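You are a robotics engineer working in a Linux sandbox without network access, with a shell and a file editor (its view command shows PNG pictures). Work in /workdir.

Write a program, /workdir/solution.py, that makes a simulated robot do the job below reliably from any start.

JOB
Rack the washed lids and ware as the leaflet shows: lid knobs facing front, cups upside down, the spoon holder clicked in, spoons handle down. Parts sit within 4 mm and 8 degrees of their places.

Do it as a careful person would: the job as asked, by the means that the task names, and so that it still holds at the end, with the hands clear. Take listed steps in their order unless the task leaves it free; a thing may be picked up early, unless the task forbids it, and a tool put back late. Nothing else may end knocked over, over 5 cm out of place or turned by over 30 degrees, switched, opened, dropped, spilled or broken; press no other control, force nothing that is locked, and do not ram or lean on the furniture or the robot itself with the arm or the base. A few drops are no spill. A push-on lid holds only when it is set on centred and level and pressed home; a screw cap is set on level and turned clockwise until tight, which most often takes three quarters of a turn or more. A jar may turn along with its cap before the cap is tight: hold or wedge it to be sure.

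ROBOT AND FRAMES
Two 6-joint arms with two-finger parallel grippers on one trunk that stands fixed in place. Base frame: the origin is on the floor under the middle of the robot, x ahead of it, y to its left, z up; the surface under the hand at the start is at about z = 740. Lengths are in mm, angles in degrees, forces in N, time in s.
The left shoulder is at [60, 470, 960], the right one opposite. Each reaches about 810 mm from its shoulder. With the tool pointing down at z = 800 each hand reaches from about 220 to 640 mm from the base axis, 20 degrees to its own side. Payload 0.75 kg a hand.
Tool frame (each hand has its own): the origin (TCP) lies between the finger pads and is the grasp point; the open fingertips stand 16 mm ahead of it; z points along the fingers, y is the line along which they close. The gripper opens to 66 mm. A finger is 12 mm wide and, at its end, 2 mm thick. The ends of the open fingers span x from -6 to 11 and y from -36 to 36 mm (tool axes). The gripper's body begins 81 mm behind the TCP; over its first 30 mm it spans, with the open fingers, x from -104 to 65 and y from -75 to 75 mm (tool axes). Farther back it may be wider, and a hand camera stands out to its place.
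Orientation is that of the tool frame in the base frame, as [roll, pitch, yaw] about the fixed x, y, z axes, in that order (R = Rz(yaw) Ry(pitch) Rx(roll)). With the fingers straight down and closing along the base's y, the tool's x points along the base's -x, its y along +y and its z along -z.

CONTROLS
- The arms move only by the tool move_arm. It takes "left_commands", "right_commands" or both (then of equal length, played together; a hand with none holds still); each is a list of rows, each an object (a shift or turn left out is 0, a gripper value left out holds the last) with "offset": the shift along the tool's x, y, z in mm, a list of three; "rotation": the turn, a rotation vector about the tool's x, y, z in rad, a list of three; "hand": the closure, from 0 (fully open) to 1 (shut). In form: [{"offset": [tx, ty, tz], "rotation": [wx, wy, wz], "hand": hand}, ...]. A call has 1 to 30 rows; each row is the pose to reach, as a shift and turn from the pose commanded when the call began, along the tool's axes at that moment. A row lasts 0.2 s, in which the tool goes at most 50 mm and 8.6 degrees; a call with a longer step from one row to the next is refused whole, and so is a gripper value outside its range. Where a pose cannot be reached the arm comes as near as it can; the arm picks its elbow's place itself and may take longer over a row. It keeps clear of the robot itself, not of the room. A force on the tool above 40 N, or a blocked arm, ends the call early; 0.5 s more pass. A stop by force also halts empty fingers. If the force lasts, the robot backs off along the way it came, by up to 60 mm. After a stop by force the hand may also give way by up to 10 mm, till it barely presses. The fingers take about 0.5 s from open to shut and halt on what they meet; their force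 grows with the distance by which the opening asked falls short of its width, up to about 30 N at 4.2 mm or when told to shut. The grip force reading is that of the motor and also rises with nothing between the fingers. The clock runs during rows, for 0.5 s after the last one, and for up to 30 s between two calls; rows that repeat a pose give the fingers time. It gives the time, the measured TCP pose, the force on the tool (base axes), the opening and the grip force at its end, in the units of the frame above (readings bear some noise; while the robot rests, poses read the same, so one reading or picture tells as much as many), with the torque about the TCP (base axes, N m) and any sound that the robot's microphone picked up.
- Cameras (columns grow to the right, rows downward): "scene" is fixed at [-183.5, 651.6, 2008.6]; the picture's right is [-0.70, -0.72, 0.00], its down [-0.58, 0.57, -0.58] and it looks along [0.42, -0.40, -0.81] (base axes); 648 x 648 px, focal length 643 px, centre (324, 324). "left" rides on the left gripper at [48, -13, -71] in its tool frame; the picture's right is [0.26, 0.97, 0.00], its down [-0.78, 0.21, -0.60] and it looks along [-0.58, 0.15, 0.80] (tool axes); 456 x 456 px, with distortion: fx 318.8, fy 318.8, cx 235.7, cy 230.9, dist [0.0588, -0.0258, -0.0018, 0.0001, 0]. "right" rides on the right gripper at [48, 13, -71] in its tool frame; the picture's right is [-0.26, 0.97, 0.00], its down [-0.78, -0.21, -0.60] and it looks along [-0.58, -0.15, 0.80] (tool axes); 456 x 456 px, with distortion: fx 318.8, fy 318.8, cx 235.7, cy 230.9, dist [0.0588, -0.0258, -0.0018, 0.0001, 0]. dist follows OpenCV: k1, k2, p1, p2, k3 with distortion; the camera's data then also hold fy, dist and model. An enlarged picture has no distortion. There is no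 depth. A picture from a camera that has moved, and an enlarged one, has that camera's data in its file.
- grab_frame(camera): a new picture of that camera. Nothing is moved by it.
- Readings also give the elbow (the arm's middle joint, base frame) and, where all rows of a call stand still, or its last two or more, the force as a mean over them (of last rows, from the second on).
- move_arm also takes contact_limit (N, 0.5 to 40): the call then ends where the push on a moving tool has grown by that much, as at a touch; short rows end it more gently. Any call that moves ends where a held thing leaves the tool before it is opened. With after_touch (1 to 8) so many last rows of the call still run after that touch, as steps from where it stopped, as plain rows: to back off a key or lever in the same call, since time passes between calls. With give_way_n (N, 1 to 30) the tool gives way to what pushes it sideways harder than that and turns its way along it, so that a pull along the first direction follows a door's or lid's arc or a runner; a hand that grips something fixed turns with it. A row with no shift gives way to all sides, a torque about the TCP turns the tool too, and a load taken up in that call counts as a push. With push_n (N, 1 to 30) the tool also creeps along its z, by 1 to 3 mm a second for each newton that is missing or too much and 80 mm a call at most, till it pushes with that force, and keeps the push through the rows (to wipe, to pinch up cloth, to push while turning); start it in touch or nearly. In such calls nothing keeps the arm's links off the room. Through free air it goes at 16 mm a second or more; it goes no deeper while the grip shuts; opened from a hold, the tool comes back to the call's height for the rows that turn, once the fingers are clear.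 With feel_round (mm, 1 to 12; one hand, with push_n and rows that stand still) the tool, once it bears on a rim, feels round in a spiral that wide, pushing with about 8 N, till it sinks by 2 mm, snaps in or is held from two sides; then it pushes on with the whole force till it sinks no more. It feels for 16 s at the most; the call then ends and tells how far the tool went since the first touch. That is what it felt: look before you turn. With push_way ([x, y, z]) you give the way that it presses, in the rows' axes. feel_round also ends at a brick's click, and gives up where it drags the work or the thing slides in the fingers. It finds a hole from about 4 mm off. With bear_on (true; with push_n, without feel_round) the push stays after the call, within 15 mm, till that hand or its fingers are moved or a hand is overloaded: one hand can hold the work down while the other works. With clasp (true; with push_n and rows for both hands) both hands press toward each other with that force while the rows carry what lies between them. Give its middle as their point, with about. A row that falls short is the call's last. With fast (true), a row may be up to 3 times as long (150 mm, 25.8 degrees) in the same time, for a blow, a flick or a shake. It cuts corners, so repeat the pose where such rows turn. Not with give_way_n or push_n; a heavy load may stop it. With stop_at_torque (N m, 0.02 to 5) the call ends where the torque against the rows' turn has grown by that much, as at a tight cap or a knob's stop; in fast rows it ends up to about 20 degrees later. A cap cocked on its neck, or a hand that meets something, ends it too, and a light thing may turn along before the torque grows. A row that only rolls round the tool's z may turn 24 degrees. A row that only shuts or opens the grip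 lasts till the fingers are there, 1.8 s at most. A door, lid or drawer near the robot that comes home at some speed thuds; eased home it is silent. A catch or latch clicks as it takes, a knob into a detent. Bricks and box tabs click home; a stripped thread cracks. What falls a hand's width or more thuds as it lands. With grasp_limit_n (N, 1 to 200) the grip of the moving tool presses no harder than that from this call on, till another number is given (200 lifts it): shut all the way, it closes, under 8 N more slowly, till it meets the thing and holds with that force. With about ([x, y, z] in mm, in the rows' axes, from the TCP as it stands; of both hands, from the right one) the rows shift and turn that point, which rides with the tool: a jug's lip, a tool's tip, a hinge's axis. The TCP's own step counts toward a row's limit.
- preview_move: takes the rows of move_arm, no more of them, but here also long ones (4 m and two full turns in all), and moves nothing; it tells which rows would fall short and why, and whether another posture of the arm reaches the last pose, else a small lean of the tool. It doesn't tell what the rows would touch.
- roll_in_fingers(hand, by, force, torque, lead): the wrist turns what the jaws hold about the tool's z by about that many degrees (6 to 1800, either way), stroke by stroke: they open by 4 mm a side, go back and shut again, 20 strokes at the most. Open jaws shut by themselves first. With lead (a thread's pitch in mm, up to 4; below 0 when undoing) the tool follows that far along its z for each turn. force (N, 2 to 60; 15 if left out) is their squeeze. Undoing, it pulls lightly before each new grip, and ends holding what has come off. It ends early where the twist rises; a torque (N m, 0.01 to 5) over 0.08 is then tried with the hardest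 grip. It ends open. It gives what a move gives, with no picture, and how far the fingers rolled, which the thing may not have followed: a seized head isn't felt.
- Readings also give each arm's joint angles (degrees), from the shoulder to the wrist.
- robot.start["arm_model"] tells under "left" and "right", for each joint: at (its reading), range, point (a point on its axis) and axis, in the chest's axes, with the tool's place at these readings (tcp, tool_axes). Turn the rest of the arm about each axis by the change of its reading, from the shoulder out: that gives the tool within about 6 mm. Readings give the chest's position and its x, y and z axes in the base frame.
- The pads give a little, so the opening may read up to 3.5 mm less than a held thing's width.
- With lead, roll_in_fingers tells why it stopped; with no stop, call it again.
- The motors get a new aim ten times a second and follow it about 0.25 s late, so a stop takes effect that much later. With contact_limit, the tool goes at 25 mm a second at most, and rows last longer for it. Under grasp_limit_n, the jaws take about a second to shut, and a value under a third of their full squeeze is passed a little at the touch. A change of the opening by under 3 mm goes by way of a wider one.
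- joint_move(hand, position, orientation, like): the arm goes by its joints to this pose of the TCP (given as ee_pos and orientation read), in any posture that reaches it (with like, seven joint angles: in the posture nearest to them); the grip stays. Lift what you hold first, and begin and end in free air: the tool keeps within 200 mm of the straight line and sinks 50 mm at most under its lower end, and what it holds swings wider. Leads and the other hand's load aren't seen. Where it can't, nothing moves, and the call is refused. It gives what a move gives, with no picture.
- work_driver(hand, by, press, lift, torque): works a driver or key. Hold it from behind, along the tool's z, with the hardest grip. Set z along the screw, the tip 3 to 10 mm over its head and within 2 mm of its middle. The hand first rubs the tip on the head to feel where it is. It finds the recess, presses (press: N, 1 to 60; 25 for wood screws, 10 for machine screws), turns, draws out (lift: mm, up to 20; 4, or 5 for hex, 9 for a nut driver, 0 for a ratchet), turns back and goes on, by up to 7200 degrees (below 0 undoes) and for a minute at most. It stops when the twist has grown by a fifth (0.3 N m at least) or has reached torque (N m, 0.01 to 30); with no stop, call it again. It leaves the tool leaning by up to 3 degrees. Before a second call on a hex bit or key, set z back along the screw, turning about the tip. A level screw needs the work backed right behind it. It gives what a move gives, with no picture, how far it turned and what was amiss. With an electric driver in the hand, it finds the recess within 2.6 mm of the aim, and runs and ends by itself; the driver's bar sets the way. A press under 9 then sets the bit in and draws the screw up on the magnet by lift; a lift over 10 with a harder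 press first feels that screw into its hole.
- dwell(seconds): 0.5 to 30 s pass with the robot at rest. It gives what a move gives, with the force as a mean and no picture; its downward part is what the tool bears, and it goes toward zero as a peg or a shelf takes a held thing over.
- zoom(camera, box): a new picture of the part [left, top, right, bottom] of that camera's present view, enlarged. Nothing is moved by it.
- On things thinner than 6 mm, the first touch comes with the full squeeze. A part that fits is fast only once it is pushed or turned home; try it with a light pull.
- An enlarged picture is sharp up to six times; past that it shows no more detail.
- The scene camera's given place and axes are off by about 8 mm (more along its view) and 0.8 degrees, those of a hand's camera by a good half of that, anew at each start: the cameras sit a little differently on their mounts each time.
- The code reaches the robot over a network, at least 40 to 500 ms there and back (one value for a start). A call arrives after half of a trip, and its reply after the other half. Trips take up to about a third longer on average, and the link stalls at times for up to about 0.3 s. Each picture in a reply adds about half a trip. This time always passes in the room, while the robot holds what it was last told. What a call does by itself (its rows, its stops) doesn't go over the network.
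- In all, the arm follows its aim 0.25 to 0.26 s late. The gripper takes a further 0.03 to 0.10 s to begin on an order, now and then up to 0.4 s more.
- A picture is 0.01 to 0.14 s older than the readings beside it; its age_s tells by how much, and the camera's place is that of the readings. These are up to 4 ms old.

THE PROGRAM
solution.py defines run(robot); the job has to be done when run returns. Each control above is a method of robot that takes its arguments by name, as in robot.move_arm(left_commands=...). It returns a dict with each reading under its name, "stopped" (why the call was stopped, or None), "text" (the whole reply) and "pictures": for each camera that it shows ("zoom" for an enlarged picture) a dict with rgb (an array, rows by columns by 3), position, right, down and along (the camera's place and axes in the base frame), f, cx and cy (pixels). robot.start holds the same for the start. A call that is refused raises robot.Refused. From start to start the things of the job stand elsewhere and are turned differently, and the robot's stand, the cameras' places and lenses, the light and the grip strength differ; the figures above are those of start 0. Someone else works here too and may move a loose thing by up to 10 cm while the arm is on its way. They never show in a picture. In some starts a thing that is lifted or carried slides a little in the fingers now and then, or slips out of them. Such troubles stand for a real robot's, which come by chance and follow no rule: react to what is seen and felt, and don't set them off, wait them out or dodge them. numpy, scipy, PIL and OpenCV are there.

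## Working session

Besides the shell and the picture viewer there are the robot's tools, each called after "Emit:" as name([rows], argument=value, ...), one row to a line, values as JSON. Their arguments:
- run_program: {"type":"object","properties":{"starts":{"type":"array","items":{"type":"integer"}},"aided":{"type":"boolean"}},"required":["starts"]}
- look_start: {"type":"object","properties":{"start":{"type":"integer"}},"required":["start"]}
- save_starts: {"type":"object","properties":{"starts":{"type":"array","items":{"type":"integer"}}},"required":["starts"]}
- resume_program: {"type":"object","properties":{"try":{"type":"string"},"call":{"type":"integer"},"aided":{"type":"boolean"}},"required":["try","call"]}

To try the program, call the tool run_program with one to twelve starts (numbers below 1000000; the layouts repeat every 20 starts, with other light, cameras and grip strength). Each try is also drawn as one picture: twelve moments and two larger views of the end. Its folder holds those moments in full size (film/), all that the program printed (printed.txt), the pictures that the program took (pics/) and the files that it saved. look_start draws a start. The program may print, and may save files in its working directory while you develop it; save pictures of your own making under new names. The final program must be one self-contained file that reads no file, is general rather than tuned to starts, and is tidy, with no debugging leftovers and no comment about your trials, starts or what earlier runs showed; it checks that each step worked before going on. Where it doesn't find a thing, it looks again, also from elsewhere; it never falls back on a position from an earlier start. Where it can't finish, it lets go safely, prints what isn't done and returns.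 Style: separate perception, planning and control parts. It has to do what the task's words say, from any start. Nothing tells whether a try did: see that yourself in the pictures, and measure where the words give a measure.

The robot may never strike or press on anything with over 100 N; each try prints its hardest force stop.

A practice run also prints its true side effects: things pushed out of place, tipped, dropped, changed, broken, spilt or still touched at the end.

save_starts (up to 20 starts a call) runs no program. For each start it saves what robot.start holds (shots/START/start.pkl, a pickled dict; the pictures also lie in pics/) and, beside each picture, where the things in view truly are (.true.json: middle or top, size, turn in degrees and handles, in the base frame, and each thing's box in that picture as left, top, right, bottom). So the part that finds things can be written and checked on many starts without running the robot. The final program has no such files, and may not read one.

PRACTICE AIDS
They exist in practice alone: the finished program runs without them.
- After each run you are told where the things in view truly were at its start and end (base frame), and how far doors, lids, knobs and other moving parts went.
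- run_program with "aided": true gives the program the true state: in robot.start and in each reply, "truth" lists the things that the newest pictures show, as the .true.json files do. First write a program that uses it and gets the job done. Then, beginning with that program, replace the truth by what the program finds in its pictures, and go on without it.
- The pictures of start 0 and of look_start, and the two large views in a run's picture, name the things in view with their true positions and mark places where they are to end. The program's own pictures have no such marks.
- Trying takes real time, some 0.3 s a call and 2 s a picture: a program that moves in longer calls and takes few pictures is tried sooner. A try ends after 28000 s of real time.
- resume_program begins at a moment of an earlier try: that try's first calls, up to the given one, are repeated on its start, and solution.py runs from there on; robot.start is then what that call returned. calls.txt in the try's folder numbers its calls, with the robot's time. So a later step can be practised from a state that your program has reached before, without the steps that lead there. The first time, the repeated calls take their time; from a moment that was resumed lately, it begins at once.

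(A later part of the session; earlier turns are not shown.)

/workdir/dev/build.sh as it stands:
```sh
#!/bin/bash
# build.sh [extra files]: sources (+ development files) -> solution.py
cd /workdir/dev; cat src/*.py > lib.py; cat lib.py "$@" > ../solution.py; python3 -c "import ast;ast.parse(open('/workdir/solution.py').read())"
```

```bash
cd /workdir/dev; cat src/30_things.py src/45_finding.py
```

```text
# ======================================================================================================================
# Measures of the things. A thing's frame has z up and its origin in the middle of its foot; a spoon's lies in its middle.
# ======================================================================================================================

class Shape:
    """What a thing looks like and what room it takes.

    lines:  samples of its edges: point, tangent, the normals of the two faces, whether it shows as a crease, and shade
            (1 where the thing is lighter than what lies beside it, -1 where darker, 0 where that is not known).
    flanks: its cones, whose outline depends on the eye: start, end, both radii, number of samples and shade.
    solids and balls: its bulk at rest and when carried; core: what of it hides its own edges.
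    """

    def __init__(self, parts, solids, balls=None, core=None):
        self.lines = np.vstack([lines for lines, _ in parts])
        self.flanks = [flank for _, flanks in parts for flank in flanks]
        self.solids, self.balls, self.core = solids, balls, core or Solids()

    def edges(self, eye):
        """The edges that an eye in the shape's frame sees: points, tangents, outward directions, shades, and which are outline."""
        lines = self.lines
        first, second = (((eye - lines[:, :3]) * lines[:, k:k + 3]).sum(1) > 0 for k in (6, 9))
        outward = lines[:, 9:12] + lines[:, 6:9] * (1 - lines[:, 12:13] * (first == second)[:, None])
        rows = [np.c_[lines[:, :6], outward, lines[:, 13], first != second][(first != second) | (first & (lines[:, 12] > 0))]]
        for start, end, low, high, count, shade in self.flanks:
            axis, length = unit(end - start), norm(end - start)
            level = (eye - start) @ axis
            toward = eye - start - level * axis
            cosine = (low + (high - low) * level / length) / max(norm(toward), 1e-6)
            for sign in (-1, 1) if abs(cosine) < 0.95 else ():
                out = cosine * unit(toward) + sign * math.sqrt(1 - cosine ** 2) * np.cross(axis, unit(toward))
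                foot, head = start + low * out, end + high * out
                points = foot + ((np.arange(count) + 0.5) / count)[:, None] * (head - foot)
                rows.append(np.c_[points, np.tile(np.r_[unit(head - foot), np.cross(unit(head - foot), np.cross(out, axis)), shade, 1], (count, 1))])
        rows = np.vstack(rows)
        rows = rows[~self.core.hide(eye, rows[:, :3] + 0.5 * rows[:, 6:9] + 2 * unit(eye - rows[:, :3]))]
        return rows[:, :3], rows[:, 3:6], rows[:, 6:9], rows[:, 9], rows[:, 10]


def edge_samples(points, tangents, first, second, crease, shade):
    return np.column_stack([np.broadcast_to(v, np.shape(points)) for v in (points, tangents, first, second)]
                           + [np.full(len(points), float(v)) for v in (crease, shade)])


def lathe(profile, creases=(), shade=0, centre=(0, 0, 0), density=1.0):
    """The edges of a turned body. Its profile of (radius, height) runs upward on the outside."""
    profile, centre = np.array(profile, float), np.array(centre, float)
    steps = np.diff(profile, axis=0)
    normals = unit(steps[:, ::-1] * [1, -1])
    lines = [np.zeros((0, 14))]
    for i in range(1, len(profile) - 1):
        if i in creases or steps[i] @ normals[i - 1] < 0:
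            out = circle(int(density * np.clip(1.5 * profile[i, 0], 24, 96)))
            first, second = (out * n[0] + EZ * n[1] for n in normals[i - 1:i + 1])
            lines.append(edge_samples(centre + out * profile[i, 0] + EZ * profile[i, 1], np.cross(EZ, out), first, second,
                                      i in creases, shade))
    flanks = [(centre + EZ * a[1], centre + EZ * b[1], a[0], b[0], round(density * norm(b - a) / 5), shade)
              for a, b in zip(profile, profile[1:]) if b[1] - a[1] > 1.5 and density * norm(b - a) > 4]
    return np.vstack(lines), flanks


def flat_outline(corners, spacing, shade=0, both_sides=False):
    """The edges of an upward face, whose corners run anticlockwise."""
    corners, lines = np.array(corners, float), []
    for a, b in zip(corners, np.roll(corners, -1, 0)):
        count = max(1, round(norm(b - a) / spacing))
        points, out = a + ((np.arange(count) + 0.5) / count)[:, None] * (b - a), np.cross(unit(b - a), EZ)
        lines.append(edge_samples(points, unit(b - a), EZ, -EZ if both_sides else out, True, shade))
    return np.vstack(lines), []


def box_top(corner, opposite, spacing, shade=0):
    (x0, y0, _), (x1, y1, z) = np.minimum(corner, opposite), np.maximum(corner, opposite)
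    return flat_outline([[x0, y0, z], [x1, y0, z], [x1, y1, z], [x0, y1, z]], spacing, shade)


# The rack's x points to the back and its y to the left; its origin lies on the counter under its middle.
RACK_FLOOR, RAIL_TOP, RAIL_SPREAD, SLOT_Y, BAR_THICKNESS = 14.0, 26.5, 35.0, 87.0, 6.0
SLOTS = [(111.8, 30.0, 77.0, 30.8, 92.7), (49.8, 21.0, 75.0, 30.6, 90.6),  # x, distance of the two bars,
         (-15.2, 21.0, 63.0, 29.3, 77.4), (-80.3, 21.0, 51.0, 27.5, 63.7)]  # half length, top of bars, top of posts
TALL_PEGS = [(51.7, -53.2), (51.7, -139.3), (-28.3, -139.3)]
SHORT_PEGS = [(-103.3, -53.3), (-103.3, -139.8)]
SEAT = np.array([115.8, -99.2, 0.0])
SEAT_TOP = 22.7


def make_rack():
    boxes, rods = [], []
    for x, spacing, half, bar, post in SLOTS:
        for u in (x - spacing / 2, x + spacing / 2):
            boxes.append(([u - BAR_THICKNESS / 2, SLOT_Y - half, 6], [u + BAR_THICKNESS / 2, SLOT_Y + half, bar]))
            rods += [([u, SLOT_Y + v, bar - 8], [u, SLOT_Y + v, post], 3.05, 10) for v in (-half, half)]
    boxes += [([-110, SLOT_Y + v - 2, 6], [131, SLOT_Y + v + 2, RAIL_TOP]) for v in (-RAIL_SPREAD, RAIL_SPREAD)]
    for end in (-1, 1):
        boxes.append((SEAT + [-17.8, end * 71.25, 6], SEAT + [17.8, end * 74.85, SEAT_TOP]))
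        boxes += [(SEAT + [u * 14.2, end * 49.8, 6], SEAT + [u * 17.8, end * 71.25, SEAT_TOP]) for u in (-1, 1)]
    for pegs, foot, shoulder, level, top, count in ((TALL_PEGS, 16.0, 10.8, 59.2, 67.0, 8), (SHORT_PEGS, 17.7, 13.8, 28.0, 35.4, 3)):
        for (x, y), way in itertools.product(pegs, (EX, EY, -EX, -EY)):
            rods.append(([x, y, 15] + foot * way, [x, y, level] + shoulder * way, 2.5, count))
            rods.append(([x, y, top] + way, [x, y, top] + 7 * way, 2.5, 2))
    parts = [box_top(a, b, 6, 1) for a, b in boxes]
    parts.append((np.zeros((0, 14)), [(np.array(a, float), np.array(b, float), r, r, count, 1) for a, b, r, count in rods]))
    wires = Solids.join([Solids.box(a, b) for a, b in boxes] + [Solids.rod(a, b, r) for a, b, r, _ in rods])
    walls = Solids.join([Solids.box([s * 141, -190, 0], [s * 150, 190, 36]) for s in (-1, 1)]
                        + [Solids.box([-150, s * 181, 0], [150, s * 190, 36]) for s in (-1, 1)])
    return Shape(parts, wires + walls, core=wires + walls.grown(-1))


def make_lid(radius, height):
    rim = [(radius - 12, 2.8), (radius - 0.6, 2.9), (radius, 5), (radius - 0.6, 6.9), (radius - 12, 7)]
    lip = [(radius - 20, 0), (radius - 14, 0.1), (radius - 14, 2.8)]
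    dome = [(radius - 20, 7)] + [(r, 9 + (height - 39) * (1 - (r * r - 280) / ((radius - 21.5) ** 2 - 280)))
                                 for r in np.linspace(radius - 21.5, 16.7, 4)]
    knob = [(r, height - d) for r, d in ((16.7, 29.7), (16.7, 25.7), (11, 21), (11, 14.4), (20.3, 8.8), (20.5, 6), (20.2, 3.6), (14, 0.9), (0, 0))]
    head = Solids.disc(20.5, height - 10.5, height - 1) + Solids.disc(11, 20, height - 10) + Solids.disc(16.7, 10, height - 24)
    steel = Solids.disc(radius, 2.8, 7) + Solids.disc(radius - 14, 0, 7) + Solids.disc(radius - 22, 5, 11) + Solids.disc(0.5 * radius, 8, height - 33)
    balls = np.vstack([ball_ring(radius - 2.2, 5, 2.2, 72), ball_ring(radius - 17.5, 3.5, 3.5, 36), ball_ring(0.45 * radius, 9, 8, 12),
                       ball_ring(14, height - 6, 6.5, 10), [[0, 0, height - 24, 14]]])
    return Shape([lathe(rim), lathe(lip), lathe(dome), lathe(knob, shade=-1, density=2)], head + steel, balls, (head + steel).grown(-1.2))


def make_cup(mouth, shoulder, top, height):
    """A tumbler or a bowl, upside down."""
    levels = np.linspace(0, height, round(height / 12) + 1)
    radii = np.interp(levels, [0, height - 2.6], [mouth, shoulder])
    solids = Solids.join(Solids.disc((r0 + r1) / 2, z0, z1) for r0, r1, z0, z1 in zip(radii, radii[1:], levels, levels[1:]))
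    balls = np.vstack([ball_ring(r - 4, np.clip(z, 4, height - 4), 4, 18) for r, z in zip(radii, levels)])
    profile = [(0, 0), (mouth, 0), (shoulder, height - 2.6), (top, height), (0, height)]
    return Shape([lathe(profile, creases=(2, 3), density=1.5)], solids, balls)


def make_plate():
    profile = [(0, 0), (79.5, 0), (83, 2.7), (88, 15.9), (85, 16), (80.2, 3), (0, 3)]
    wall = Solids.join(Solids.box([82, -10, 0], [88, 10, 16]).moved(rot_z(a)) for a in range(0, 360, 12))
    balls = np.vstack([ball_ring(80, 3, 3, 64), ball_ring(85, 13, 3, 64), ball_ring(60, 4, 4, 24), ball_ring(30, 4, 4, 12)])
    lines, _ = lathe(profile, creases=(3, 4), density=1.5)
    return Shape([(lines, [])], Solids.disc(83, 0, 3) + wall, balls, Solids.disc(81, 0.5, 3) + Solids.disc(83, 3, 6))


TUBES = (-54.0, -18.0, 18.0, 54.0)
HOLDER_HEIGHT, HOLDER_BASE, TUBE_FLOOR = 66.0, 8.0, 6.8


def make_holder():
    tube = [(12.6, HOLDER_BASE + 2), (12.6, 65), (11, HOLDER_HEIGHT), (7.75, 62.4), (7.75, 60)]
    parts = [lathe(tube, creases=(1, 3), centre=(x, 0, 0)) for x in TUBES]
    for lines, _ in parts:
        lines[:, 6:12] = np.tile(unit(lines[:, 6:9] + lines[:, 9:12] + 3 * EZ), 2)
    foot = [[-70.3, -13.4], [70.3, -13.4], [70.3, 13.4], [-70.3, 13.4]]
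    lower, _ = flat_outline(np.c_[foot, np.full(4, 0.5)], 5)
    lower[:, 6:9], lower[:, 12] = -EZ, 0
    parts += [flat_outline(np.c_[foot, np.full(4, HOLDER_BASE - 0.4)], 5), (lower, [])]
    tubes = Solids.join(Solids.rod([x, 0, 0], [x, 0, HOLDER_HEIGHT], 12.6) for x in TUBES)
    rest = Solids.box([-70.5, -13.5, 0], [70.5, 13.5, HOLDER_BASE]) + Solids.box([-54, -2, 0], [54, 2, 62])
    balls = np.vstack([np.c_[grid(TUBES, [0], [20, 37, 54]), np.full(12, 12.6)],
                       np.c_[grid(np.linspace(-66.5, 66.5, 12), [-9.5, 9.5], [4]), np.full(24, 4)]])
    return Shape(parts, tubes + rest, balls, (tubes.moved(shift(z=-4)) + rest).grown(-0.5))


SPOON_HALF = 70.5


def make_spoon():
    handle = [(29, 3.2), (0, 4.3), (-67, 4.3), (-SPOON_HALF, 1.2)]
    angles = np.radians(np.linspace(-158, 158, 32))
    bowl = np.c_[50 + 20.5 * np.cos(angles), 13.3 * np.sin(angles)]
    corners = np.vstack([handle, np.array(handle[::-1]) * [1, -1], bowl])
    solids = Solids.box([-SPOON_HALF, -4.3, -1], [30, 4.3, 1]) + Solids.rod([45, 0, -3], [45, 0, 3], 13.3) \
        + Solids.rod([58, 0, -3], [58, 0, 3], 12.3)
    balls = np.vstack([np.c_[grid(np.linspace(-68.5, 28, 17), [-2.3, 2.3], [0]), np.full(34, 2)],
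                       np.c_[(bowl[::2] - [50, 0]) * 0.82 + [50, 0], np.zeros(16), np.full(16, 3)]])
    return Shape([flat_outline(np.c_[corners, np.zeros(len(corners))], 3.5, both_sides=True)], solids, balls)


RACK = make_rack()
LID_SIZES = {"large lid": (86.0, 54.2), "medium lid": (74.0, 51.8), "small lid": (62.0, 49.4)}
CUP_SIZES = {"tumbler": (31.0, 23.25, 20.0, 85.0), "bowl": (29.0, 24.9, 22.0, 34.0)}
SHAPES = {"plate": make_plate(), "holder": make_holder(), "spoon": make_spoon(),
          **{kind: make_lid(*size) for kind, size in LID_SIZES.items()},
          **{kind: make_cup(*size) for kind, size in CUP_SIZES.items()}}
COUNTER, TRAY = 740.0, 4.0
REST_HEIGHTS = {"spoon": 15.0, "tumbler": 2.0, "bowl": 2.0}  # a spoon lies on rails, a cup on a tray or beside it

# The parts that show best from above: their heights over the thing's foot, and the headings that look different.
MARK_LEVELS = {"plate": (15,), "holder": (64,), "spoon": (0,), "tumbler": (84,), "bowl": (33,),
               **{kind: (5, height - 6) for kind, (_, height) in LID_SIZES.items()}}
HEADINGS = {"holder": range(0, 180, 4), "spoon": range(0, 360, 4)}
LEAST_SUPPORT = {"tumbler": 0.55, "bowl": 0.58, "spoon": 0.76, "holder": 0.77}  # bare steel mirrors what lies beside it
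WARE = {"left": {"large lid": 1, "medium lid": 1, "small lid": 1, "tumbler": 3},
        "right": {"plate": 1, "holder": 1, "bowl": 2, "spoon": 4}}


class Place:
    """Where a thing is to go, as a pose in the rack's frame, and from how high it is let down there.

    play:    how far it can lie off along the rack's axes, and how far it can lean, while it is seated; neat: what is aimed at.
    aims:    the poses at which it may be let go, and costs: what speaks against each.
    entry:   a height just over the narrowest part of its way down, and seated: one that it only gets below once it is in.
    """

    def __init__(self, kind, name, pose, play, rise, entry, seated=3.5, aims=None, costs=0.0, neat=None):
        self.kind, self.name, self.pose, self.play, self.neat = kind, name, pose, play, neat or play
        self.rise, self.entry, self.seated = rise, entry, seated
        self.aims, self.costs = pose if aims is None else aims, costs

    def misfit(self, pose):
        """The offsets and the lean of a thing at a pose in the rack's frame; a spoon's offsets are those of its handle's end."""
        axis, point = (0, -SPOON_HALF * EX) if self.kind == "spoon" else (2, 0 * EZ)
        return np.r_[apply(pose, point) - apply(self.pose, point), angle_between(pose[:3, axis], self.pose[:3, axis])]

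    def holds(self, pose, neatly=False):
        return bool((abs(self.misfit(pose)) < (self.neat if neatly else self.play)).all())


def slot_place(number, kind, radius, thickness, rise, nearer):
    """What stands on edge falls against one side of its slot. It is set down nearer to that side, so that it falls less."""
    height = RAIL_TOP + math.sqrt(radius ** 2 - (RAIL_SPREAD - 2) ** 2)
    pose = shift(SLOTS[number][0] + thickness / 2, SLOT_Y - 0.5, height) @ rot_y(-90)
    return Place(kind, f"slot {number + 1}", pose, (11, 4, 5, 17), rise, 14.0, aims=shift(nearer) @ pose)


def tube_place(number, foot):
    """A spoon is set down leaning the way it will rest. It leans aside or is turned only to give the hand room."""
    upright = rot_y(-90) @ shift(SPOON_HALF)
    aside, turned = grid([0, 3], [0, -6, 6, -20, 20, -40, 40, -65, 65, 90]).T
    aims = foot @ rot_z(turned) @ shift(1.2) @ rot_y(3.0) @ rot_x(aside) @ upright
    costs = aside / 10 + abs(turned) / 40 + 4 * (abs(turned) > 8)
    return Place("spoon", f"tube {number + 1}", foot @ upright, (8.5, 8.5, 4, 15), 70, 7.0, 3.5, aims, costs, (4, 4, 4, 7.5))


def leaflet_places():
    """The places in the leaflet's order."""
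    places = [slot_place(0, "plate", 87.5, 16.0, 55, 2.0)]
    places += [slot_place(i + 1, kind, radius, 7.0, 55 - 5 * i, -2.0) for i, (kind, (radius, _)) in enumerate(LID_SIZES.items())]
    seat = shift(*SEAT) @ shift(z=RACK_FLOOR)
    places.append(Place("holder", "seat", seat @ rot_z(90), (2.5, 2.5, 7.6, 5.5), 25, 11.5, 8.0))
    places += [tube_place(i, seat @ shift(0, y, TUBE_FLOOR)) for i, y in enumerate(TUBES[::-1])]
    for kind, name, pegs, rise in (("tumbler", "tall peg", TALL_PEGS, 68), ("bowl", "short peg", SHORT_PEGS, 38)):
        places += [Place(kind, f"{name} {i + 1}", shift(x, y, RACK_FLOOR), (4, 4, 4, 8), rise, 6.0, neat=(2.2, 2.2, 3.5, 5))
                   for i, (x, y) in enumerate(pegs)]
    return places


class Chart:
    """The edges that some views show on level planes over an area, given by its corner's pose and its size."""

    PITCH = 1.25

    def __init__(self, views, corner, size):
        self.views, self.corner = views, corner
        self.spots = np.stack(np.meshgrid(*(np.arange(0, length, self.PITCH) for length in size)), -1)

    def layer(self, height):
        """The mean edge field on one plane. Edges at that height fall on each other; the rest are smeared."""
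        points = apply(self.corner, np.dstack([self.spots, np.full(self.spots.shape[:2], height)]))
        coarse, total, count = points[::5, ::5], 0.0, 0.6
        for view in self.views:
            seen = view.sees(coarse.reshape(-1, 3)).reshape(coarse.shape[:2]).astype(np.float32)
            seen = cv2.erode(cv2.resize(seen, points.shape[1::-1]), np.ones((5, 5)))[..., None]
            scale = self.PITCH * view.focal / norm(points.mean((0, 1)) - view.eye)
            total = total + seen * edge_field(*gradients(sample(view.rgb, view.project(points)), 0.8), view.faint * scale)
            count = count + seen
        return cv2.GaussianBlur(np.float32(total / count), (0, 0), 1.0)

    def candidates(self, kind):
        """Poses at which a thing of this kind may stand, the likeliest first."""
        foot = REST_HEIGHTS.get(kind, TRAY)
        points, tangents, *_ = SHAPES[kind].edges(1e4 * EZ + 1)
        layers = [(self.layer(foot + level), abs(points[:, 2] - level) < 4) for level in MARK_LEVELS[kind]]
        half = int(norm(points[:, :2], axis=1).max() / self.PITCH) + 2
        best, headings = np.zeros((2,) + self.spots.shape[:2], np.float32)
        for angle in HEADINGS.get(kind, [0]):
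            scores = 0
            for field, chosen in layers:
                columns, rows = np.round(apply(rot_z(angle), points[chosen])[:, :2] / self.PITCH).astype(int).T + half
                kernel = np.zeros((2 * half + 1, 2 * half + 1, 2), np.float32)
                np.add.at(kernel, (rows, columns), -doubled(apply(rot_z(angle), tangents[chosen])) / chosen.sum())
                scores += sum(cv2.filter2D(field[..., k], -1, kernel[..., k], borderType=cv2.BORDER_CONSTANT) for k in (0, 1))
            headings[scores > best] = angle
            best = np.maximum(best, scores)
        peaks = np.argwhere((best == ndimage.maximum_filter(best, 17)) & (best > 0))
        return [self.corner @ shift(*self.spots[row, column], foot) @ rot_z(headings[row, column])
                for row, column in peaks[np.argsort(-best[tuple(peaks.T)])]]


def fit_resting(kind, guess, views, others, search=True):
    """The pose of a thing that stands level near a guess."""
    return Fit(SHAPES[kind], guess, [3, 3, 2, 0.3, 0.3, 2.5 if kind in HEADINGS else 0], views, others, search=search)


def convincing(kind, fit, margin=0.0, least_seen=0.45):
    return bool(fit.seen > least_seen and fit.support > LEAST_SUPPORT.get(kind, 0.72) + margin)


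def find_things(kind, count, chart, others):
    """Up to so many poses at which things of a kind are seen to stand, clear of other things and of each other."""
    def clear(pose):
        return others.gap(move_balls(pose, SHAPES[kind].balls)) > -3

    guesses = itertools.islice(filter(clear, chart.candidates(kind)), 5 * count + 3)
    fits = [fit_resting(kind, guess, chart.views, others, search=False) for guess in guesses]
    poses = []
    for fit in sorted(fits, key=lambda f: -f.support * min(f.seen, 1.5) ** 0.3):
        if len(poses) < count and fit.support > 0.5 and clear(fit.pose):
            fit = fit_resting(kind, fit.pose, chart.views, others)
            if convincing(kind, fit):
                poses.append(fit.pose)
                others = others + SHAPES[kind].solids.moved(fit.pose)
    return poses


def attitudes(kind):
    """Turns that cover the ways in which a fallen thing may lie."""
    if kind == "spoon":
        yaw, pitch, roll = grid(range(0, 360, 9), [-18, 0, 18], [0, 180]).T
        return rot_z(yaw) @ rot_y(pitch) @ rot_x(roll)
    if kind == "holder":
        yaw, roll = grid(range(0, 360, 10), [0, 30, 60, 90, 180]).T
        return rot_z(yaw) @ rot_x(roll)
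    tilts = (0, 11, 23, 36, 50, 65, 80, 96, 115, 135, 153, 167, 180)
    return np.vstack([rot_z(np.linspace(0, 360, 1 + int(26 * math.sin(tilt * DEG)), endpoint=False)) @ rot_y(tilt) for tilt in tilts])


def fallen_guesses(kind, views, middle, reach, relief):
    """Poses in any attitude, at rest on a relief, at which the views show something like a thing; the likeliest first."""
    shape, pitch, tile, rim = SHAPES[kind], 4.0, 25, 26
    count = tile * math.ceil(2 * reach / pitch / tile)
    steps = (np.arange(-rim, count + rim) - count / 2) * pitch
    spots = np.stack(np.meshgrid(middle[0] + steps, middle[1] + steps, indexing="ij"), -1)
    tops = relief(spots.reshape(-1, 2)).reshape(spots.shape[:2])
    floors, inner = np.stack([tops, ndimage.minimum_filter(tops, 4)]), spots[rim:-rim, rim:-rim]
    found = []
    for attitude in attitudes(kind):
        heights = np.full((2, count, count), -np.inf)
        for x, y, z, radius in move_balls(attitude, shape.balls[::2]):
            i, j = rim + round(x / pitch), rim + round(y / pitch)
            heights = np.maximum(heights, floors[:, i:i + count, j:j + count] + radius - z)
        origins = np.concatenate([np.broadcast_to(inner, (2,) + inner.shape), heights[..., None]], -1)
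        for i, j in itertools.product(range(0, count, tile), repeat=2):
            part = origins[:, i:i + tile, j:j + tile].reshape(-1, 3)
            centre, scores = np.median(part, 0), np.zeros(len(part))
            for view in views:
                points, tangents, *_ = shape.edges(apply(inverse(shift(*centre) @ attitude), view.eye))
                points, tangents = (apply(attitude, v[::1 + len(v) // 70]) for v in (points, tangents))
                pixels = view.project(centre + points)
                normals = unit((view.project(centre + points + 0.1 * tangents) - pixels)[:, ::-1] * [1, -1])
                nearness = (norm(centre - view.eye) / norm(part - view.eye, axis=1))[:, None, None]
                pixels = view.project(part)[:, None] + nearness * (pixels - view.project(centre))
                scores += (sample(view.field(2.6 * view.focal / norm(centre - view.eye)), pixels) * doubled(normals)).sum(-1).mean(-1)
            found.append((scores.max(), shift(*part[scores.argmax()]) @ attitude))
    return [pose for _, pose in sorted(found, key=lambda pair: -pair[0])]


def find_fallen(kind, views, middle, reach, relief, others):
    """The best fit of a thing that lies anyhow within reach of a point, clear of other things; None if there is none."""
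    shape, spread = SHAPES[kind], [5, 5, 6, 8, 8, 8]

    def ranked(fits):
        clear = [fit for fit in fits if fit.seen > 0.8 and others.gap(move_balls(fit.pose, shape.balls)) > -4]
        return sorted(clear, key=lambda fit: -fit.score)

    fits = ranked(Fit(shape, guess, spread, views, others, search=False) for guess in fallen_guesses(kind, views, middle, reach, relief)[:40])
    fits = ranked(Fit(shape, fit.pose, spread, views, others) for fit in fits[:5])
    return fits[0] if fits else None
```

```bash
cd /workdir/dev; cat src/40_perception.py; cat dbg.py; cat mk.py
```

```text
# ======================================================================================================================
# Perception
# ======================================================================================================================

def camera_pose(picture):
    left, _, right = np.linalg.svd(np.c_[picture["right"], picture["down"], picture["along"]])
    pose = shift(*picture["position"])
    pose[:3, :3] = left @ right
    return pose


def sample(image, pixels):
    """The image's values at pixels of any array shape; zero outside it."""
    flat = np.reshape(pixels, (-1, 2)).astype(np.float32)
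    padded = np.pad(flat, ((0, -len(flat) % 1024), (0, 0))).reshape(-1, 1024, 2)
    values = cv2.remap(image, padded, None, cv2.INTER_LINEAR)
    return values.reshape(-1, *image.shape[2:])[:len(flat)].reshape(pixels.shape[:-1] + image.shape[2:])


def gradients(image, smoothing):
    smooth = cv2.GaussianBlur(image, (0, 0), smoothing)
    return cv2.Sobel(smooth, cv2.CV_32F, 1, 0, scale=1 / 8), cv2.Sobel(smooth, cv2.CV_32F, 0, 1, scale=1 / 8)


def edge_field(gx, gy, faint):
    """Each pixel's edge as a vector at twice its angle, whose length tends to 1 for edges stronger than faint."""
    field = np.dstack([(gx * gx - gy * gy).sum(2), 2 * (gx * gy).sum(2)])
    return field / ((gx * gx + gy * gy).sum(2, keepdims=True) + np.float32(faint ** 2))


def doubled(normals):
    return np.stack([normals[..., 0] ** 2 - normals[..., 1] ** 2, 2 * normals[..., 0] * normals[..., 1]], -1)


class Camera:
    """The lens that took a picture, a true pose for it, and the parts of the robot that stand in its way."""

    def __init__(self, picture, pose, blockers=Solids()):
        self.pose, self.eye, self.blockers = pose, pose[:3, 3], blockers
        self.focal, self.centre = picture["f"], np.array([picture["cx"], picture["cy"]]) - 0.5
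        self.lens, self.size = picture.get("dist"), np.array(np.shape(picture["rgb"])[1::-1])

    def project(self, points):
        local = (points - self.eye) @ self.pose[:3, :3]
        flat = local[..., :2] / np.maximum(local[..., 2:], 1.0)
        if self.lens is not None:
            k1, k2, p1, p2, _ = self.lens
            x, y = flat[..., 0], flat[..., 1]
            square = np.minimum(x * x + y * y, 1.6)
            gain = 1 + k1 * square + k2 * square ** 2
            flat = np.stack([x * gain + 2 * p1 * x * y + p2 * (square + 2 * x * x),
                             y * gain + 2 * p2 * x * y + p1 * (square + 2 * y * y)], -1)
        return flat * self.focal + self.centre

    def sees(self, points, others=Solids()):
        pixels = self.project(points)
        seen = ((pixels > 3) & (pixels < self.size - 4)).all(1)
        seen &= (points - self.eye) @ self.pose[:3, 2] > 20
        near = points[seen] + 1.5 * unit(self.eye - points[seen])
        seen[seen] = ~(self.blockers + others).hide(self.eye, near)
        return seen


class View(Camera):
    """A picture with its camera."""

    def __init__(self, picture, pose, blockers):
        super().__init__(picture, pose, blockers)
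        self.rgb = np.asarray(picture["rgb"], np.float32)[..., :3]
        self.gx, self.gy = gradients(self.rgb, 0.8)
        self.faint = 1.0 + 2.5 * np.percentile(norm(np.dstack([self.gx, self.gy])[::3, ::3], axis=2), 30)
        self.fields = {}

    def field(self, blur):
        """The edge field, blurred by so many pixels but kept at its height."""
        blur = 2 ** (round(2 * math.log2(max(blur, 0.7))) / 2)
        if blur not in self.fields:
            self.fields[blur] = cv2.GaussianBlur(edge_field(self.gx, self.gy, 1.5 * self.faint), (0, 0), blur) * math.hypot(1, blur / 1.5)
        return self.fields[blur]


class Outline:
    """The edges of a shape that one view should show when the shape is near a pose."""

    def __init__(self, shape, pose, view, others):
        self.view = view
        points, tangents, outward, shades, outmost = shape.edges(apply(inverse(pose), view.eye))
        seen = view.sees(apply(pose, points), others)
        self.share = seen.sum() / max(len(seen), 1)
        self.points, self.tangents = points[seen], tangents[seen]
        pixels, normals = self.trace(pose)
        signs = np.sign(((view.project(apply(pose, self.points + 0.1 * outward[seen])) - pixels) * normals).sum(1))
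        self.shades, self.outs = shades[seen] * signs, outmost[seen] * (shades[seen] == 0) * signs
        self.distance = np.median(norm(apply(pose, self.points) - view.eye, axis=1)) if seen.any() else 1000.0
        self.scale = view.focal / self.distance

    def __len__(self):
        return len(self.points)

    def trace(self, poses, every=1):
        points, tangents = self.points[::every], self.tangents[::every]
        pixels = self.view.project(apply(poses, points))
        along = self.view.project(apply(poses, points + 0.1 * tangents)) - pixels
        return pixels, unit(along[..., ::-1] * [1, -1])

    def scores(self, poses, blur):
        """How well the picture's edges agree with the shape at each pose, with a leeway of blur millimetres.

        An edge just outside the outline counts against a pose: the outline then lies on something that the steel mirrors.
        """
        every = 1 + len(self) // 160
        pixels, normals = self.trace(poses, every)
        field, ways = self.view.field(blur * self.scale), doubled(normals)
        outside = pixels + normals * self.outs[::every, None] * max((1.6 + 1.6 * blur) * self.scale, 3.0)
        beyond = np.maximum((sample(field, outside) * ways).sum(-1), 0) * abs(self.outs[::every])
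        return ((sample(field, pixels) * ways).sum(-1) - 0.6 * beyond).mean(-1)

    def match(self, pose, reach):
        """The picture's edge beside each point: where it is, its normal, how far off it is, and whether there is one."""
        pixels, normals = self.trace(pose)
        steps = np.arange(-reach - 0.5, reach + 0.6, 0.5)
        spots = pixels[:, None] + steps[:, None] * normals[:, None]
        gx, gy = sample(self.view.gx, spots), sample(self.view.gy, spots)
        nx, ny = normals[:, 0, None, None], normals[:, 1, None, None]
        across = gx * nx + gy * ny
        strength = norm(across, axis=2)
        middle = strength[:, 1:-1]
        peaks = (middle >= strength[:, :-2]) & (middle > strength[:, 2:]) & (middle > self.view.faint)
        peaks &= ((strength > 1.7 * norm(gx * ny - gy * nx, axis=2)) & (across.sum(2) * self.shades[:, None] <= 0))[:, 1:-1]
        merit = peaks * np.sqrt(middle) * np.exp(-(steps[1:-1] / reach) ** 2)
        rows, best = np.arange(len(self)), merit.argmax(1) + 1
        before, at, after = (strength[rows, best + k] for k in (-1, 0, 1))
        offsets = steps[best] + 0.25 * (before - after) / np.minimum(before - 2 * at + after, -1e-6)
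        found = merit.max(1) > 0
        offsets = np.where(found, offsets, 0)
        return pixels + offsets[:, None] * normals, normals, offsets, found


class Fit:
    """The pose near a guess at which a shape's edges lie best on those in some views.

    The guess may be off by spread (three shifts, three turns) in the frame pivot, and each camera a little off its place.
    support is the share of the edges in view that were found (supports: for each view), seen how much of the shape was in
    view, summed over the views, and covariance is in the pivot's axes.
    """

    def __init__(self, shape, guess, spread, views, others=Solids(), pivot=None, search=True, leeway=1.0):
        self.shape, self.guess, self.views, self.others, self.leeway = shape, guess, views, others, leeway
        self.spread = np.maximum(np.array(spread, float), 1e-3)
        self.pivot = guess if pivot is None else pivot
        reaches = (2.5, 2.0, 1.2, 0.9) if search else (5.0, 4.0, 3.0, 2.0, 1.5, 1.0)
        results = [self.refine(start, reaches) for start in (self.search() if search else [np.zeros(6)])]
        self.score, self.twist, self.covariance, self.supports, shares = max(results, key=lambda result: result[0])
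        self.pose, self.seen = self.pose_at(self.twist), float(np.sum(shares))
        self.support = float(np.dot(list(self.supports.values()), shares)) / max(self.seen, 1e-6)

    def pose_at(self, twists):
        return self.pivot @ from_twist(twists) @ inverse(self.pivot) @ self.guess

    def outlines(self, twist):
        outlines = {k: Outline(self.shape, self.pose_at(twist), view, self.others) for k, view in enumerate(self.views)}
        return {k: outline for k, outline in outlines.items() if len(outline) >= 12}

    def unlikelihood(self, twists):
        return 0.012 * np.log1p((twists / self.spread) ** 2).sum(-1)

    def search(self):
        """Tries many poses, keeps the best and scatters new ones ever closer round them. Gives a few that differ."""
        random = np.random.default_rng(0)
        twists = random.normal(size=(1500, 6)) * self.spread * random.choice([0.3, 0.6, 1.0, 1.6], (1500, 1))
        best, levers = np.zeros((1, 6)), np.array([1, 1, 1, 0.8, 0.8, 0.8])
        for blur, scatter in ((2.4, 0.35), (1.4, 0.25), (0.9, 0.15), (0.7, 0.0)):
            poses, outlines = self.pose_at(twists), self.outlines(best[0]).values()
            scores = sum(o.scores(poses, blur) * o.share for o in outlines) / max(sum(o.share for o in outlines), 1e-6)
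            ranked, best = twists[np.argsort(self.unlikelihood(twists) - scores)], []
            while len(ranked) and len(best) < 20:
                best.append(ranked[0])
                ranked = ranked[norm((ranked - ranked[0]) * levers, axis=1) > (1.0 if scatter else 2.0)]
            steps = random.normal(size=(35 * len(best), 6)) * np.minimum(self.spread, 8) * scatter
            twists = np.vstack([best, np.repeat(best, 35, 0) + steps * random.choice([0.4, 1.0], (len(steps), 1))])
        return best[:4]

    def refine(self, twist, reaches):
        """Matches edges and solves for the pose and the cameras' shifts, within ever fewer millimetres."""
        values = np.r_[twist, np.zeros(3 * len(self.views))]
        distances = np.array([norm(view.eye - self.guess[:3, 3]) for view in self.views])
        spreads = np.r_[self.spread, np.outer(0.003 * np.minimum(distances, 400) * self.leeway + 1e-3, [1, 1, 3]).ravel()]

        def seen_from(k, values):
            moved = np.zeros(values.shape[:-1] + (6,))
            moved[..., :3] = values[..., 6 + 3 * k:9 + 3 * k] @ self.views[k].pose[:3, :3].T
            return from_twist(moved) @ self.pose_at(values[..., :6])

        for step, reach in enumerate(reaches):
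            outlines = self.outlines(values[:6]) if step % 2 == 0 else outlines
            pixels = {k: reach * max(1.5, 0.8 * o.scale) for k, o in outlines.items()}
            matches = {k: o.match(seen_from(k, values), pixels[k]) for k, o in outlines.items()}
            for _ in range(2):
                information, pull = np.diag(spreads ** -2), values / spreads ** 2
                for k, (targets, normals, _, found) in matches.items():
                    outline, varied = outlines[k], np.r_[:6, 6 + 3 * k:9 + 3 * k]
                    poses = seen_from(k, values + np.vstack([np.zeros(len(values)), 0.01 * np.eye(len(values))[varied]]))
                    errors = ((outline.view.project(apply(poses, outline.points)) - targets) * normals).sum(2)[:, found]
                    slopes = (errors[1:] - errors[0]) / 0.01
                    weights = 1 / (1 + (errors[0] / (0.35 * pixels[k])) ** 2) / max(1.2, 0.8 * outline.scale) ** 2
                    information[np.ix_(varied, varied)] += (slopes * weights) @ slopes.T
                    pull[varied] += (slopes * weights) @ errors[0]
                covariance = np.linalg.inv(information)
                values = values - covariance @ pull
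        shares = [outline.share for outline in outlines.values()]
        score = sum(o.scores(seen_from(k, values), 0.5) * o.share for k, o in outlines.items()) / max(sum(shares), 1e-6)
        score -= self.unlikelihood(values[:6]) + 0.004 * ((values[6:] / spreads[6:]) ** 2).sum()
        return score, values[:6], covariance[:6, :6], {k: match[3].mean() for k, match in matches.items()}, shares


def align_rack(guess, view, window, rolls, depths=(0,)):
    """Swings a guess about the camera, by up to window degrees, till the rack's white wires lie on those in the picture."""
    outline = Outline(RACK, guess, view, Solids())
    margin, size = int(view.focal * math.tan(window * DEG)), view.rgb.shape[:2]
    best = (0.0, guess)
    if len(outline) < 100:
        return best
    light = np.log(view.rgb.mean(2) + 20)
    slopes = [np.pad(g, margin) for g in gradients(light, max(1.0, 1.2 * outline.scale))]
    for roll, depth in itertools.product(rolls, depths):
        moved = shift(z=depth) @ rot_z(roll)
        pixels, normals = outline.trace(view.pose @ moved @ inverse(view.pose) @ guess)
        columns, rows = np.clip(np.round(pixels).astype(int), 0, np.array(size[::-1]) - 1).T
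        scores = 0
        for k in (0, 1):
            template = np.zeros(size, np.float32)
            np.add.at(template, (rows, columns), -normals[:, k] * outline.shades)
            scores = scores + cv2.matchTemplate(slopes[k], template, cv2.TM_CCORR)
        row, column = np.unravel_index(scores.argmax(), scores.shape)
        if scores[row, column] > best[0]:
            middle = np.r_[(pixels.mean(0) - view.centre) / view.focal, 1]
            swing = np.cross(unit(middle), unit(middle + np.array([column - margin, row - margin, 0]) / view.focal))
            best = (scores[row, column], view.pose @ from_twist(np.r_[0, 0, 0, swing / DEG]) @ moved @ inverse(view.pose) @ guess)
    return best


def sight_rack(guess, view, window, others=Solids()):
    """The rack's pose as one view shows it, from a guess that may be off by window degrees as seen from the camera."""
    if window > 0.4:
        rolls = np.arange(-int(0.4 * window), int(0.4 * window) + 1) * 2.0
        guess = align_rack(guess, view, window, rolls, (-14, 0, 14) if window > 5 else (0,))[1]
    return Fit(RACK, guess, [15, 15, 15, 3, 3, 3], [view], others, pivot=view.pose, search=False, leeway=0.0)


class Calibration:
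    """Where the arms, their cameras and the rack truly are, worked out from how the hand cameras see the rack.

    The world frame is the base frame, set level and with z = 0 on the counter. The unknowns are the rack's place, the
    trunk's height and lean, and for each arm the seat of its shoulder, the offsets of its joints and the seat of its camera.
    """

    ARM_SPREADS = [1.2, 1.2, 1.2, 0.12, 0.12, 0.01] + [1.5, 1.5, 2.0, 3.5, 3.5, 3.5] + [4.0, 4.0, 4.0, 0.5, 0.5, 0.5]
    SPREADS = np.array([25.0, 25.0, 4.0] + [3.0, 0.3, 0.3] + 2 * ARM_SPREADS)

    def __init__(self):
        self.values, self.covariance = np.zeros(len(self.SPREADS)), np.diag(self.SPREADS ** 2)
        self.first_rack, self.sightings = np.eye(4), []

    def _arm(self, side, values):
        values = self.values if values is None else values
        return values[..., 6 + 18 * SIDES.index(side):][..., :18], values

    def trunk(self, values=None):
        values = self.values if values is None else values
        return shift(z=960 - COUNTER) @ from_twist(values[..., [3, 3, 3, 4, 5, 5]] * [0, 0, 1, 1, 1, 0]) @ shift(z=-960)

    def rack(self, values=None):
        values = self.values if values is None else values
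        return self.first_rack @ from_twist(values[..., [0, 1, 1, 2, 2, 2]] * [1, 1, 0, 0, 0, 1])

    def shoulder(self, side, values=None):
        arm, values = self._arm(side, values)
        return self.trunk(values) @ shoulder_pose(side) @ from_twist(arm[..., :6])

    def offsets(self, side, values=None):
        return self._arm(side, values)[0][..., 6:12]

    def mount(self, side, values=None):
        return from_twist(self._arm(side, values)[0][..., 12:]) @ camera_mount(side)

    def camera(self, side, readings, values=None):
        return self.shoulder(side, values) @ tool_pose(readings + self.offsets(side, values)) @ self.mount(side, values)

    def _varied(self):
        return self.values + np.vstack([np.zeros(len(self.values)), np.diag(self.SPREADS) * 1e-3])

    def slopes(self, side, readings):
        """How the camera's pose against the rack changes with each unknown, in the camera's axes."""
        values = self._varied()
        poses = inverse(self.rack(values)) @ self.camera(side, readings, values)
        return to_twist(inverse(poses[0]) @ poses[1:]).T / (self.SPREADS * 1e-3)

    def doubt(self, side, readings):
        """By how many degrees the rack may lie off its expected place in the picture."""
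        slopes = self.slopes(side, readings)
        spreads = np.sqrt(np.diag(slopes @ self.covariance @ slopes.T))
        return norm(spreads[:2]) / 330 / DEG + spreads[3:].max()

    def add(self, side, readings, camera_in_rack, covariance):
        self.sightings.append((side, readings, camera_in_rack, covariance + np.diag([0.3] * 3 + [0.05] * 3) ** 2))
        for step in range(5):
            information, pull = np.diag(self.SPREADS ** -2), self.values / self.SPREADS ** 2
            self.misfits = []
            for side, readings, seen, noise in self.sightings:
                error = to_twist(inverse(seen) @ inverse(self.rack()) @ self.camera(side, readings))
                weight = np.linalg.inv(noise)
                self.misfits.append(math.sqrt(error @ weight @ error))
                weight = weight / (1 + (self.misfits[-1] / 5) ** 2 if step > 1 else 1)
                slopes = self.slopes(side, readings)
                information, pull = information + slopes.T @ weight @ slopes, pull + slopes.T @ weight @ error
            self.covariance = np.linalg.inv(information)
            self.values = self.values - self.covariance @ pull

import pickle, time, traceback, base64, zlib, builtins
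_LOGF=open('trace.txt','w')
def trace(*a): builtins.print(*a,file=_LOGF,flush=True)
def print(*a): builtins.print(*a); trace(*a)
np.set_printoptions(precision=1,suppress=True,linewidth=220)
LOG=[]; VIEWS=[]; QUIET=[True]; CALLS=[0]; CHECK={}; MOVES=[]; TRUTH=[]
def slim(view):
    return dict(pic=dict(rgb=view.rgb.astype(np.uint8),f=view.focal,cx=view.centre[0]+.5,cy=view.centre[1]+.5,dist=view.lens),pose=view.pose,blockers=(view.blockers.poses,view.blockers.halves,view.blockers.rounds))
def vid(view):
    if not hasattr(view,'id'): view.id=len(VIEWS); VIEWS.append(slim(view))
    return view.id
def wrap(cls,name):
    def deco(f):
        old=getattr(cls,name); setattr(cls,name,lambda *a,**k:f(old,*a,**k))
    return deco
@wrap(Cameras,'take')
def _(old,self,name,*a,**k):
    v=old(self,name,*a,**k); vid(v); VIEWS[-1]['name']=name; return v
@wrap(Fit,'__init__')
def _(old,self,shape,guess,spread,views,others=Solids(),pivot=None,search=True,**k):
    old(self,shape,guess,spread,views,others,pivot,search,**k)
    kind=[k for k,s in SHAPES.items() if s is shape]; kind=kind[0] if kind else 'rack'
    if search or kind=='rack':
        LOG.append(dict(kind=kind,guess=guess,spread=spread,views=[vid(v) for v in views],others=(others.poses,others.halves,others.rounds),pivot=pivot,search=search,pose=self.pose,support=self.support,seen=self.seen,call=CALLS[0]))
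        if not QUIET[0]: trace('  fit#%d'%(len(LOG)-1),kind,LOG[-1]['views'],'sup %.2f'%self.support,(np.array(self.supports)*100).astype(int),'seen %.1f'%self.seen,'tw',self.twist)
@wrap(Arm,'settle')
def _(old,self,tool,tol=1.0,points=np.zeros((1,3)),*a,**k):
    n=CALLS[0]; m0=self.miss(tool,points).mean(0); r=old(self,tool,tol,points,*a,**k); trace('  settle',m0,'->',self.miss(tool,points).mean(0),'%d calls'%(CALLS[0]-n)); return r
@wrap(Arm,'let_down')
def _(old,self,tool,heights,points,*a,**k):
    out=[]; sl=self.follow
    def slide(path):
        sl(path); t=self.body.tool(path[-1]); m=self.miss(t,points).mean(0); out.append('%.0f:(%.1f %.1f %.1f|%.0f)'%(t[2,3]-tool[2,3],*m,self.reply[self.side+'_ft_force'][2]))
    self.follow=slide
    try: r=old(self,tool,heights,points,*a,**k)
    finally: del self.follow; trace('  down',' '.join(out))
    return r
@wrap(Arm,'set_opening')
def _(old,self,o,**k):
    old(self,o,**k)
    if o==0: trace('  shut: width %.1f force %.1f'%(self.width,self.reply[self.side+'_gripper_force']),'az %.0f el %.0f'%(math.degrees(math.atan2(self.tool[1,2],self.tool[0,2])),math.degrees(math.asin(-self.tool[2,2]))),self.joints.round())
class Proxy:
    def __init__(self,robot): self.robot=robot; self.start=robot.start; self.Refused=robot.Refused
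    def __getattr__(self,name):
        def call(**k):
            r=getattr(self.robot,name)(**k); CALLS[0]+=1; t=r['text']
            MOVES.append((CALLS[0],name,k,{a:b for a,b in r.items() if a!='pictures'}))
            extra=[l for l in t.split('\n') if not l.startswith(('left_','right_','time','chest','left joints','right joints')) and l.strip() and name not in('zoom','grab_frame')]
            if 'truth' in r and name in('zoom','grab_frame'):
                tr=r['truth']; TRUTH.append((CALLS[0],tr))
            if r.get('stopped') or any(w in t.lower() for w in ('heard','leant','reach')): print('  !! call',CALLS[0],name,' / '.join(extra)[:200])
            return r
        return call
def snapshot(job):
    A={s:dict({k:v for k,v in a.__dict__.items() if k not in('robot','calibration','hold','reply')},hold=dict(a.hold.__dict__,thing=job.room.things.index(a.thing)) if a.hold else None) for s,a in job.arms.items()}
    names=[p.name for p in PLACES]
    return pickle.dumps(dict(call=CALLS[0],cal=job.calibration.__dict__,arms=A,scene=(job.cameras.scene_pose,job.cameras.scene_trusted),lenses={n:dict(p,rgb=np.zeros(np.shape(p['rgb']),np.uint8)) for n,p in job.cameras.lenses.items()},
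        room={k:v for k,v in job.room.__dict__.items() if k!='things'},things=[(t.kind,{k:v for k,v in t.__dict__.items() if k not in('shape','place')},t.place.name if t.place else None) for t in job.room.things]))
def restore(robot,blob):
    d=pickle.loads(zlib.decompress(base64.b64decode(blob))); robot.start=dict(robot.start,pictures=d['lenses']); job=Job(robot); CALLS[0]=d['call']
    job.calibration.__dict__.update(d['cal']); job.room.__dict__.update(d['room']); job.cameras.scene_pose,job.cameras.scene_trusted=d['scene']
    for kind,dd,pl in d['things']:
        t=Thing(kind,dd['pose']); t.__dict__.update(dd); t.place=next((p for p in PLACES if p.name==pl),None); job.room.things.append(t)
    for s,a in job.arms.items():
        e=d['arms'][s]; e.pop('thing',None); h=e.pop('hold',None); e.setdefault('adrift',False); a.__dict__.update(e)
        if h: a.hold=Hold(**dict(h,thing=job.room.things[h['thing']]))
    return job
PLACES=leaflet_places()
def dump(**k): pickle.dump(dict(views=VIEWS,fits=LOG,check=CHECK,moves=MOVES,truth=TRUTH,**k),open('log.pkl','wb'))
def dev_run(robot,steps,blob=None):
    robot=Proxy(robot); job=None
    try:
        if blob: job=restore(robot,blob)
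        else: job=Job(robot); job.prepare(); print('found',len(job.room.things),'rack',job.room.rack[:2,3],'%.1f'%heading(job.room.rack))
        QUIET[0]=False
        for i in steps:
            CHECK[i]=snapshot(job); trace('STEP',i,PLACES[i].kind,'call',CALLS[0]); job.fill(PLACES[i])
        CHECK['end']=snapshot(job); print('END call',CALLS[0])
    except Exception: print(traceback.format_exc()[-900:])
    print('cpu %.0f'%time.process_time()); dump(rack=job.room.rack,things=[(t.kind,t.pose) for t in job.room.things])
SERVO=[]
@wrap(Arm,'follow')
def _(old,self,path):
    j0=self.joints.copy(); old(self,path); SERVO.append(dict(call=CALLS[0],side=self.side,j0=j0,goal=path[-1],j1=self.joints.copy(),aim=self.aim+self.calibration.offsets(self.side),push=self.push.copy(),trim=self.trim.copy(),n=len(path),held=self.thing.kind if self.thing else None))
@wrap(Job,'fill')
def _(old,self,place):
    old(self,place); t=[t for t in self.room.things if t.place is place]
    if t:
        P=inverse(self.room.rack)@t[0].pose
        print('  RESULT',place.name,place.misfit(P),'foot %s yaw %.0f'%(apply(P,[-70.5,0,0])-apply(place.pose,[-70.5,0,0]),math.degrees(math.atan2(-P[1,2],-P[0,2]))) if place.kind=='spoon' else '')
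_dump=dump
def dump(**k): _dump(servo=SERVO,**k)
"""mk.py STEPS [RUN KEY] [extra.py]: builds solution.py for those steps, resuming from a checkpoint of a run"""
import sys,pickle,glob,base64,zlib,subprocess
extra=[a for a in sys.argv if a.endswith('.py')][1:]; A=[a for a in sys.argv if not a.endswith('.py')]
blob=None
if len(A)>1:
    f=glob.glob('/workdir/runs/%s*/log.pkl'%A[1])[0]; b=pickle.load(open(f,'rb'))['check'][A[2] if A[2]=='end' else int(A[2])]
    blob=base64.b64encode(zlib.compress(b)).decode(); print('try',f.split('/')[-2],'call',pickle.loads(b)['call'])
open('/tmp/run.py','w').write('\ndef run(robot): dev_run(robot,%s,%r)\n'%(A[0],blob))
subprocess.run(['./build.sh','dbg.py',*extra,'/tmp/run.py'],cwd='/workdir/dev')
```

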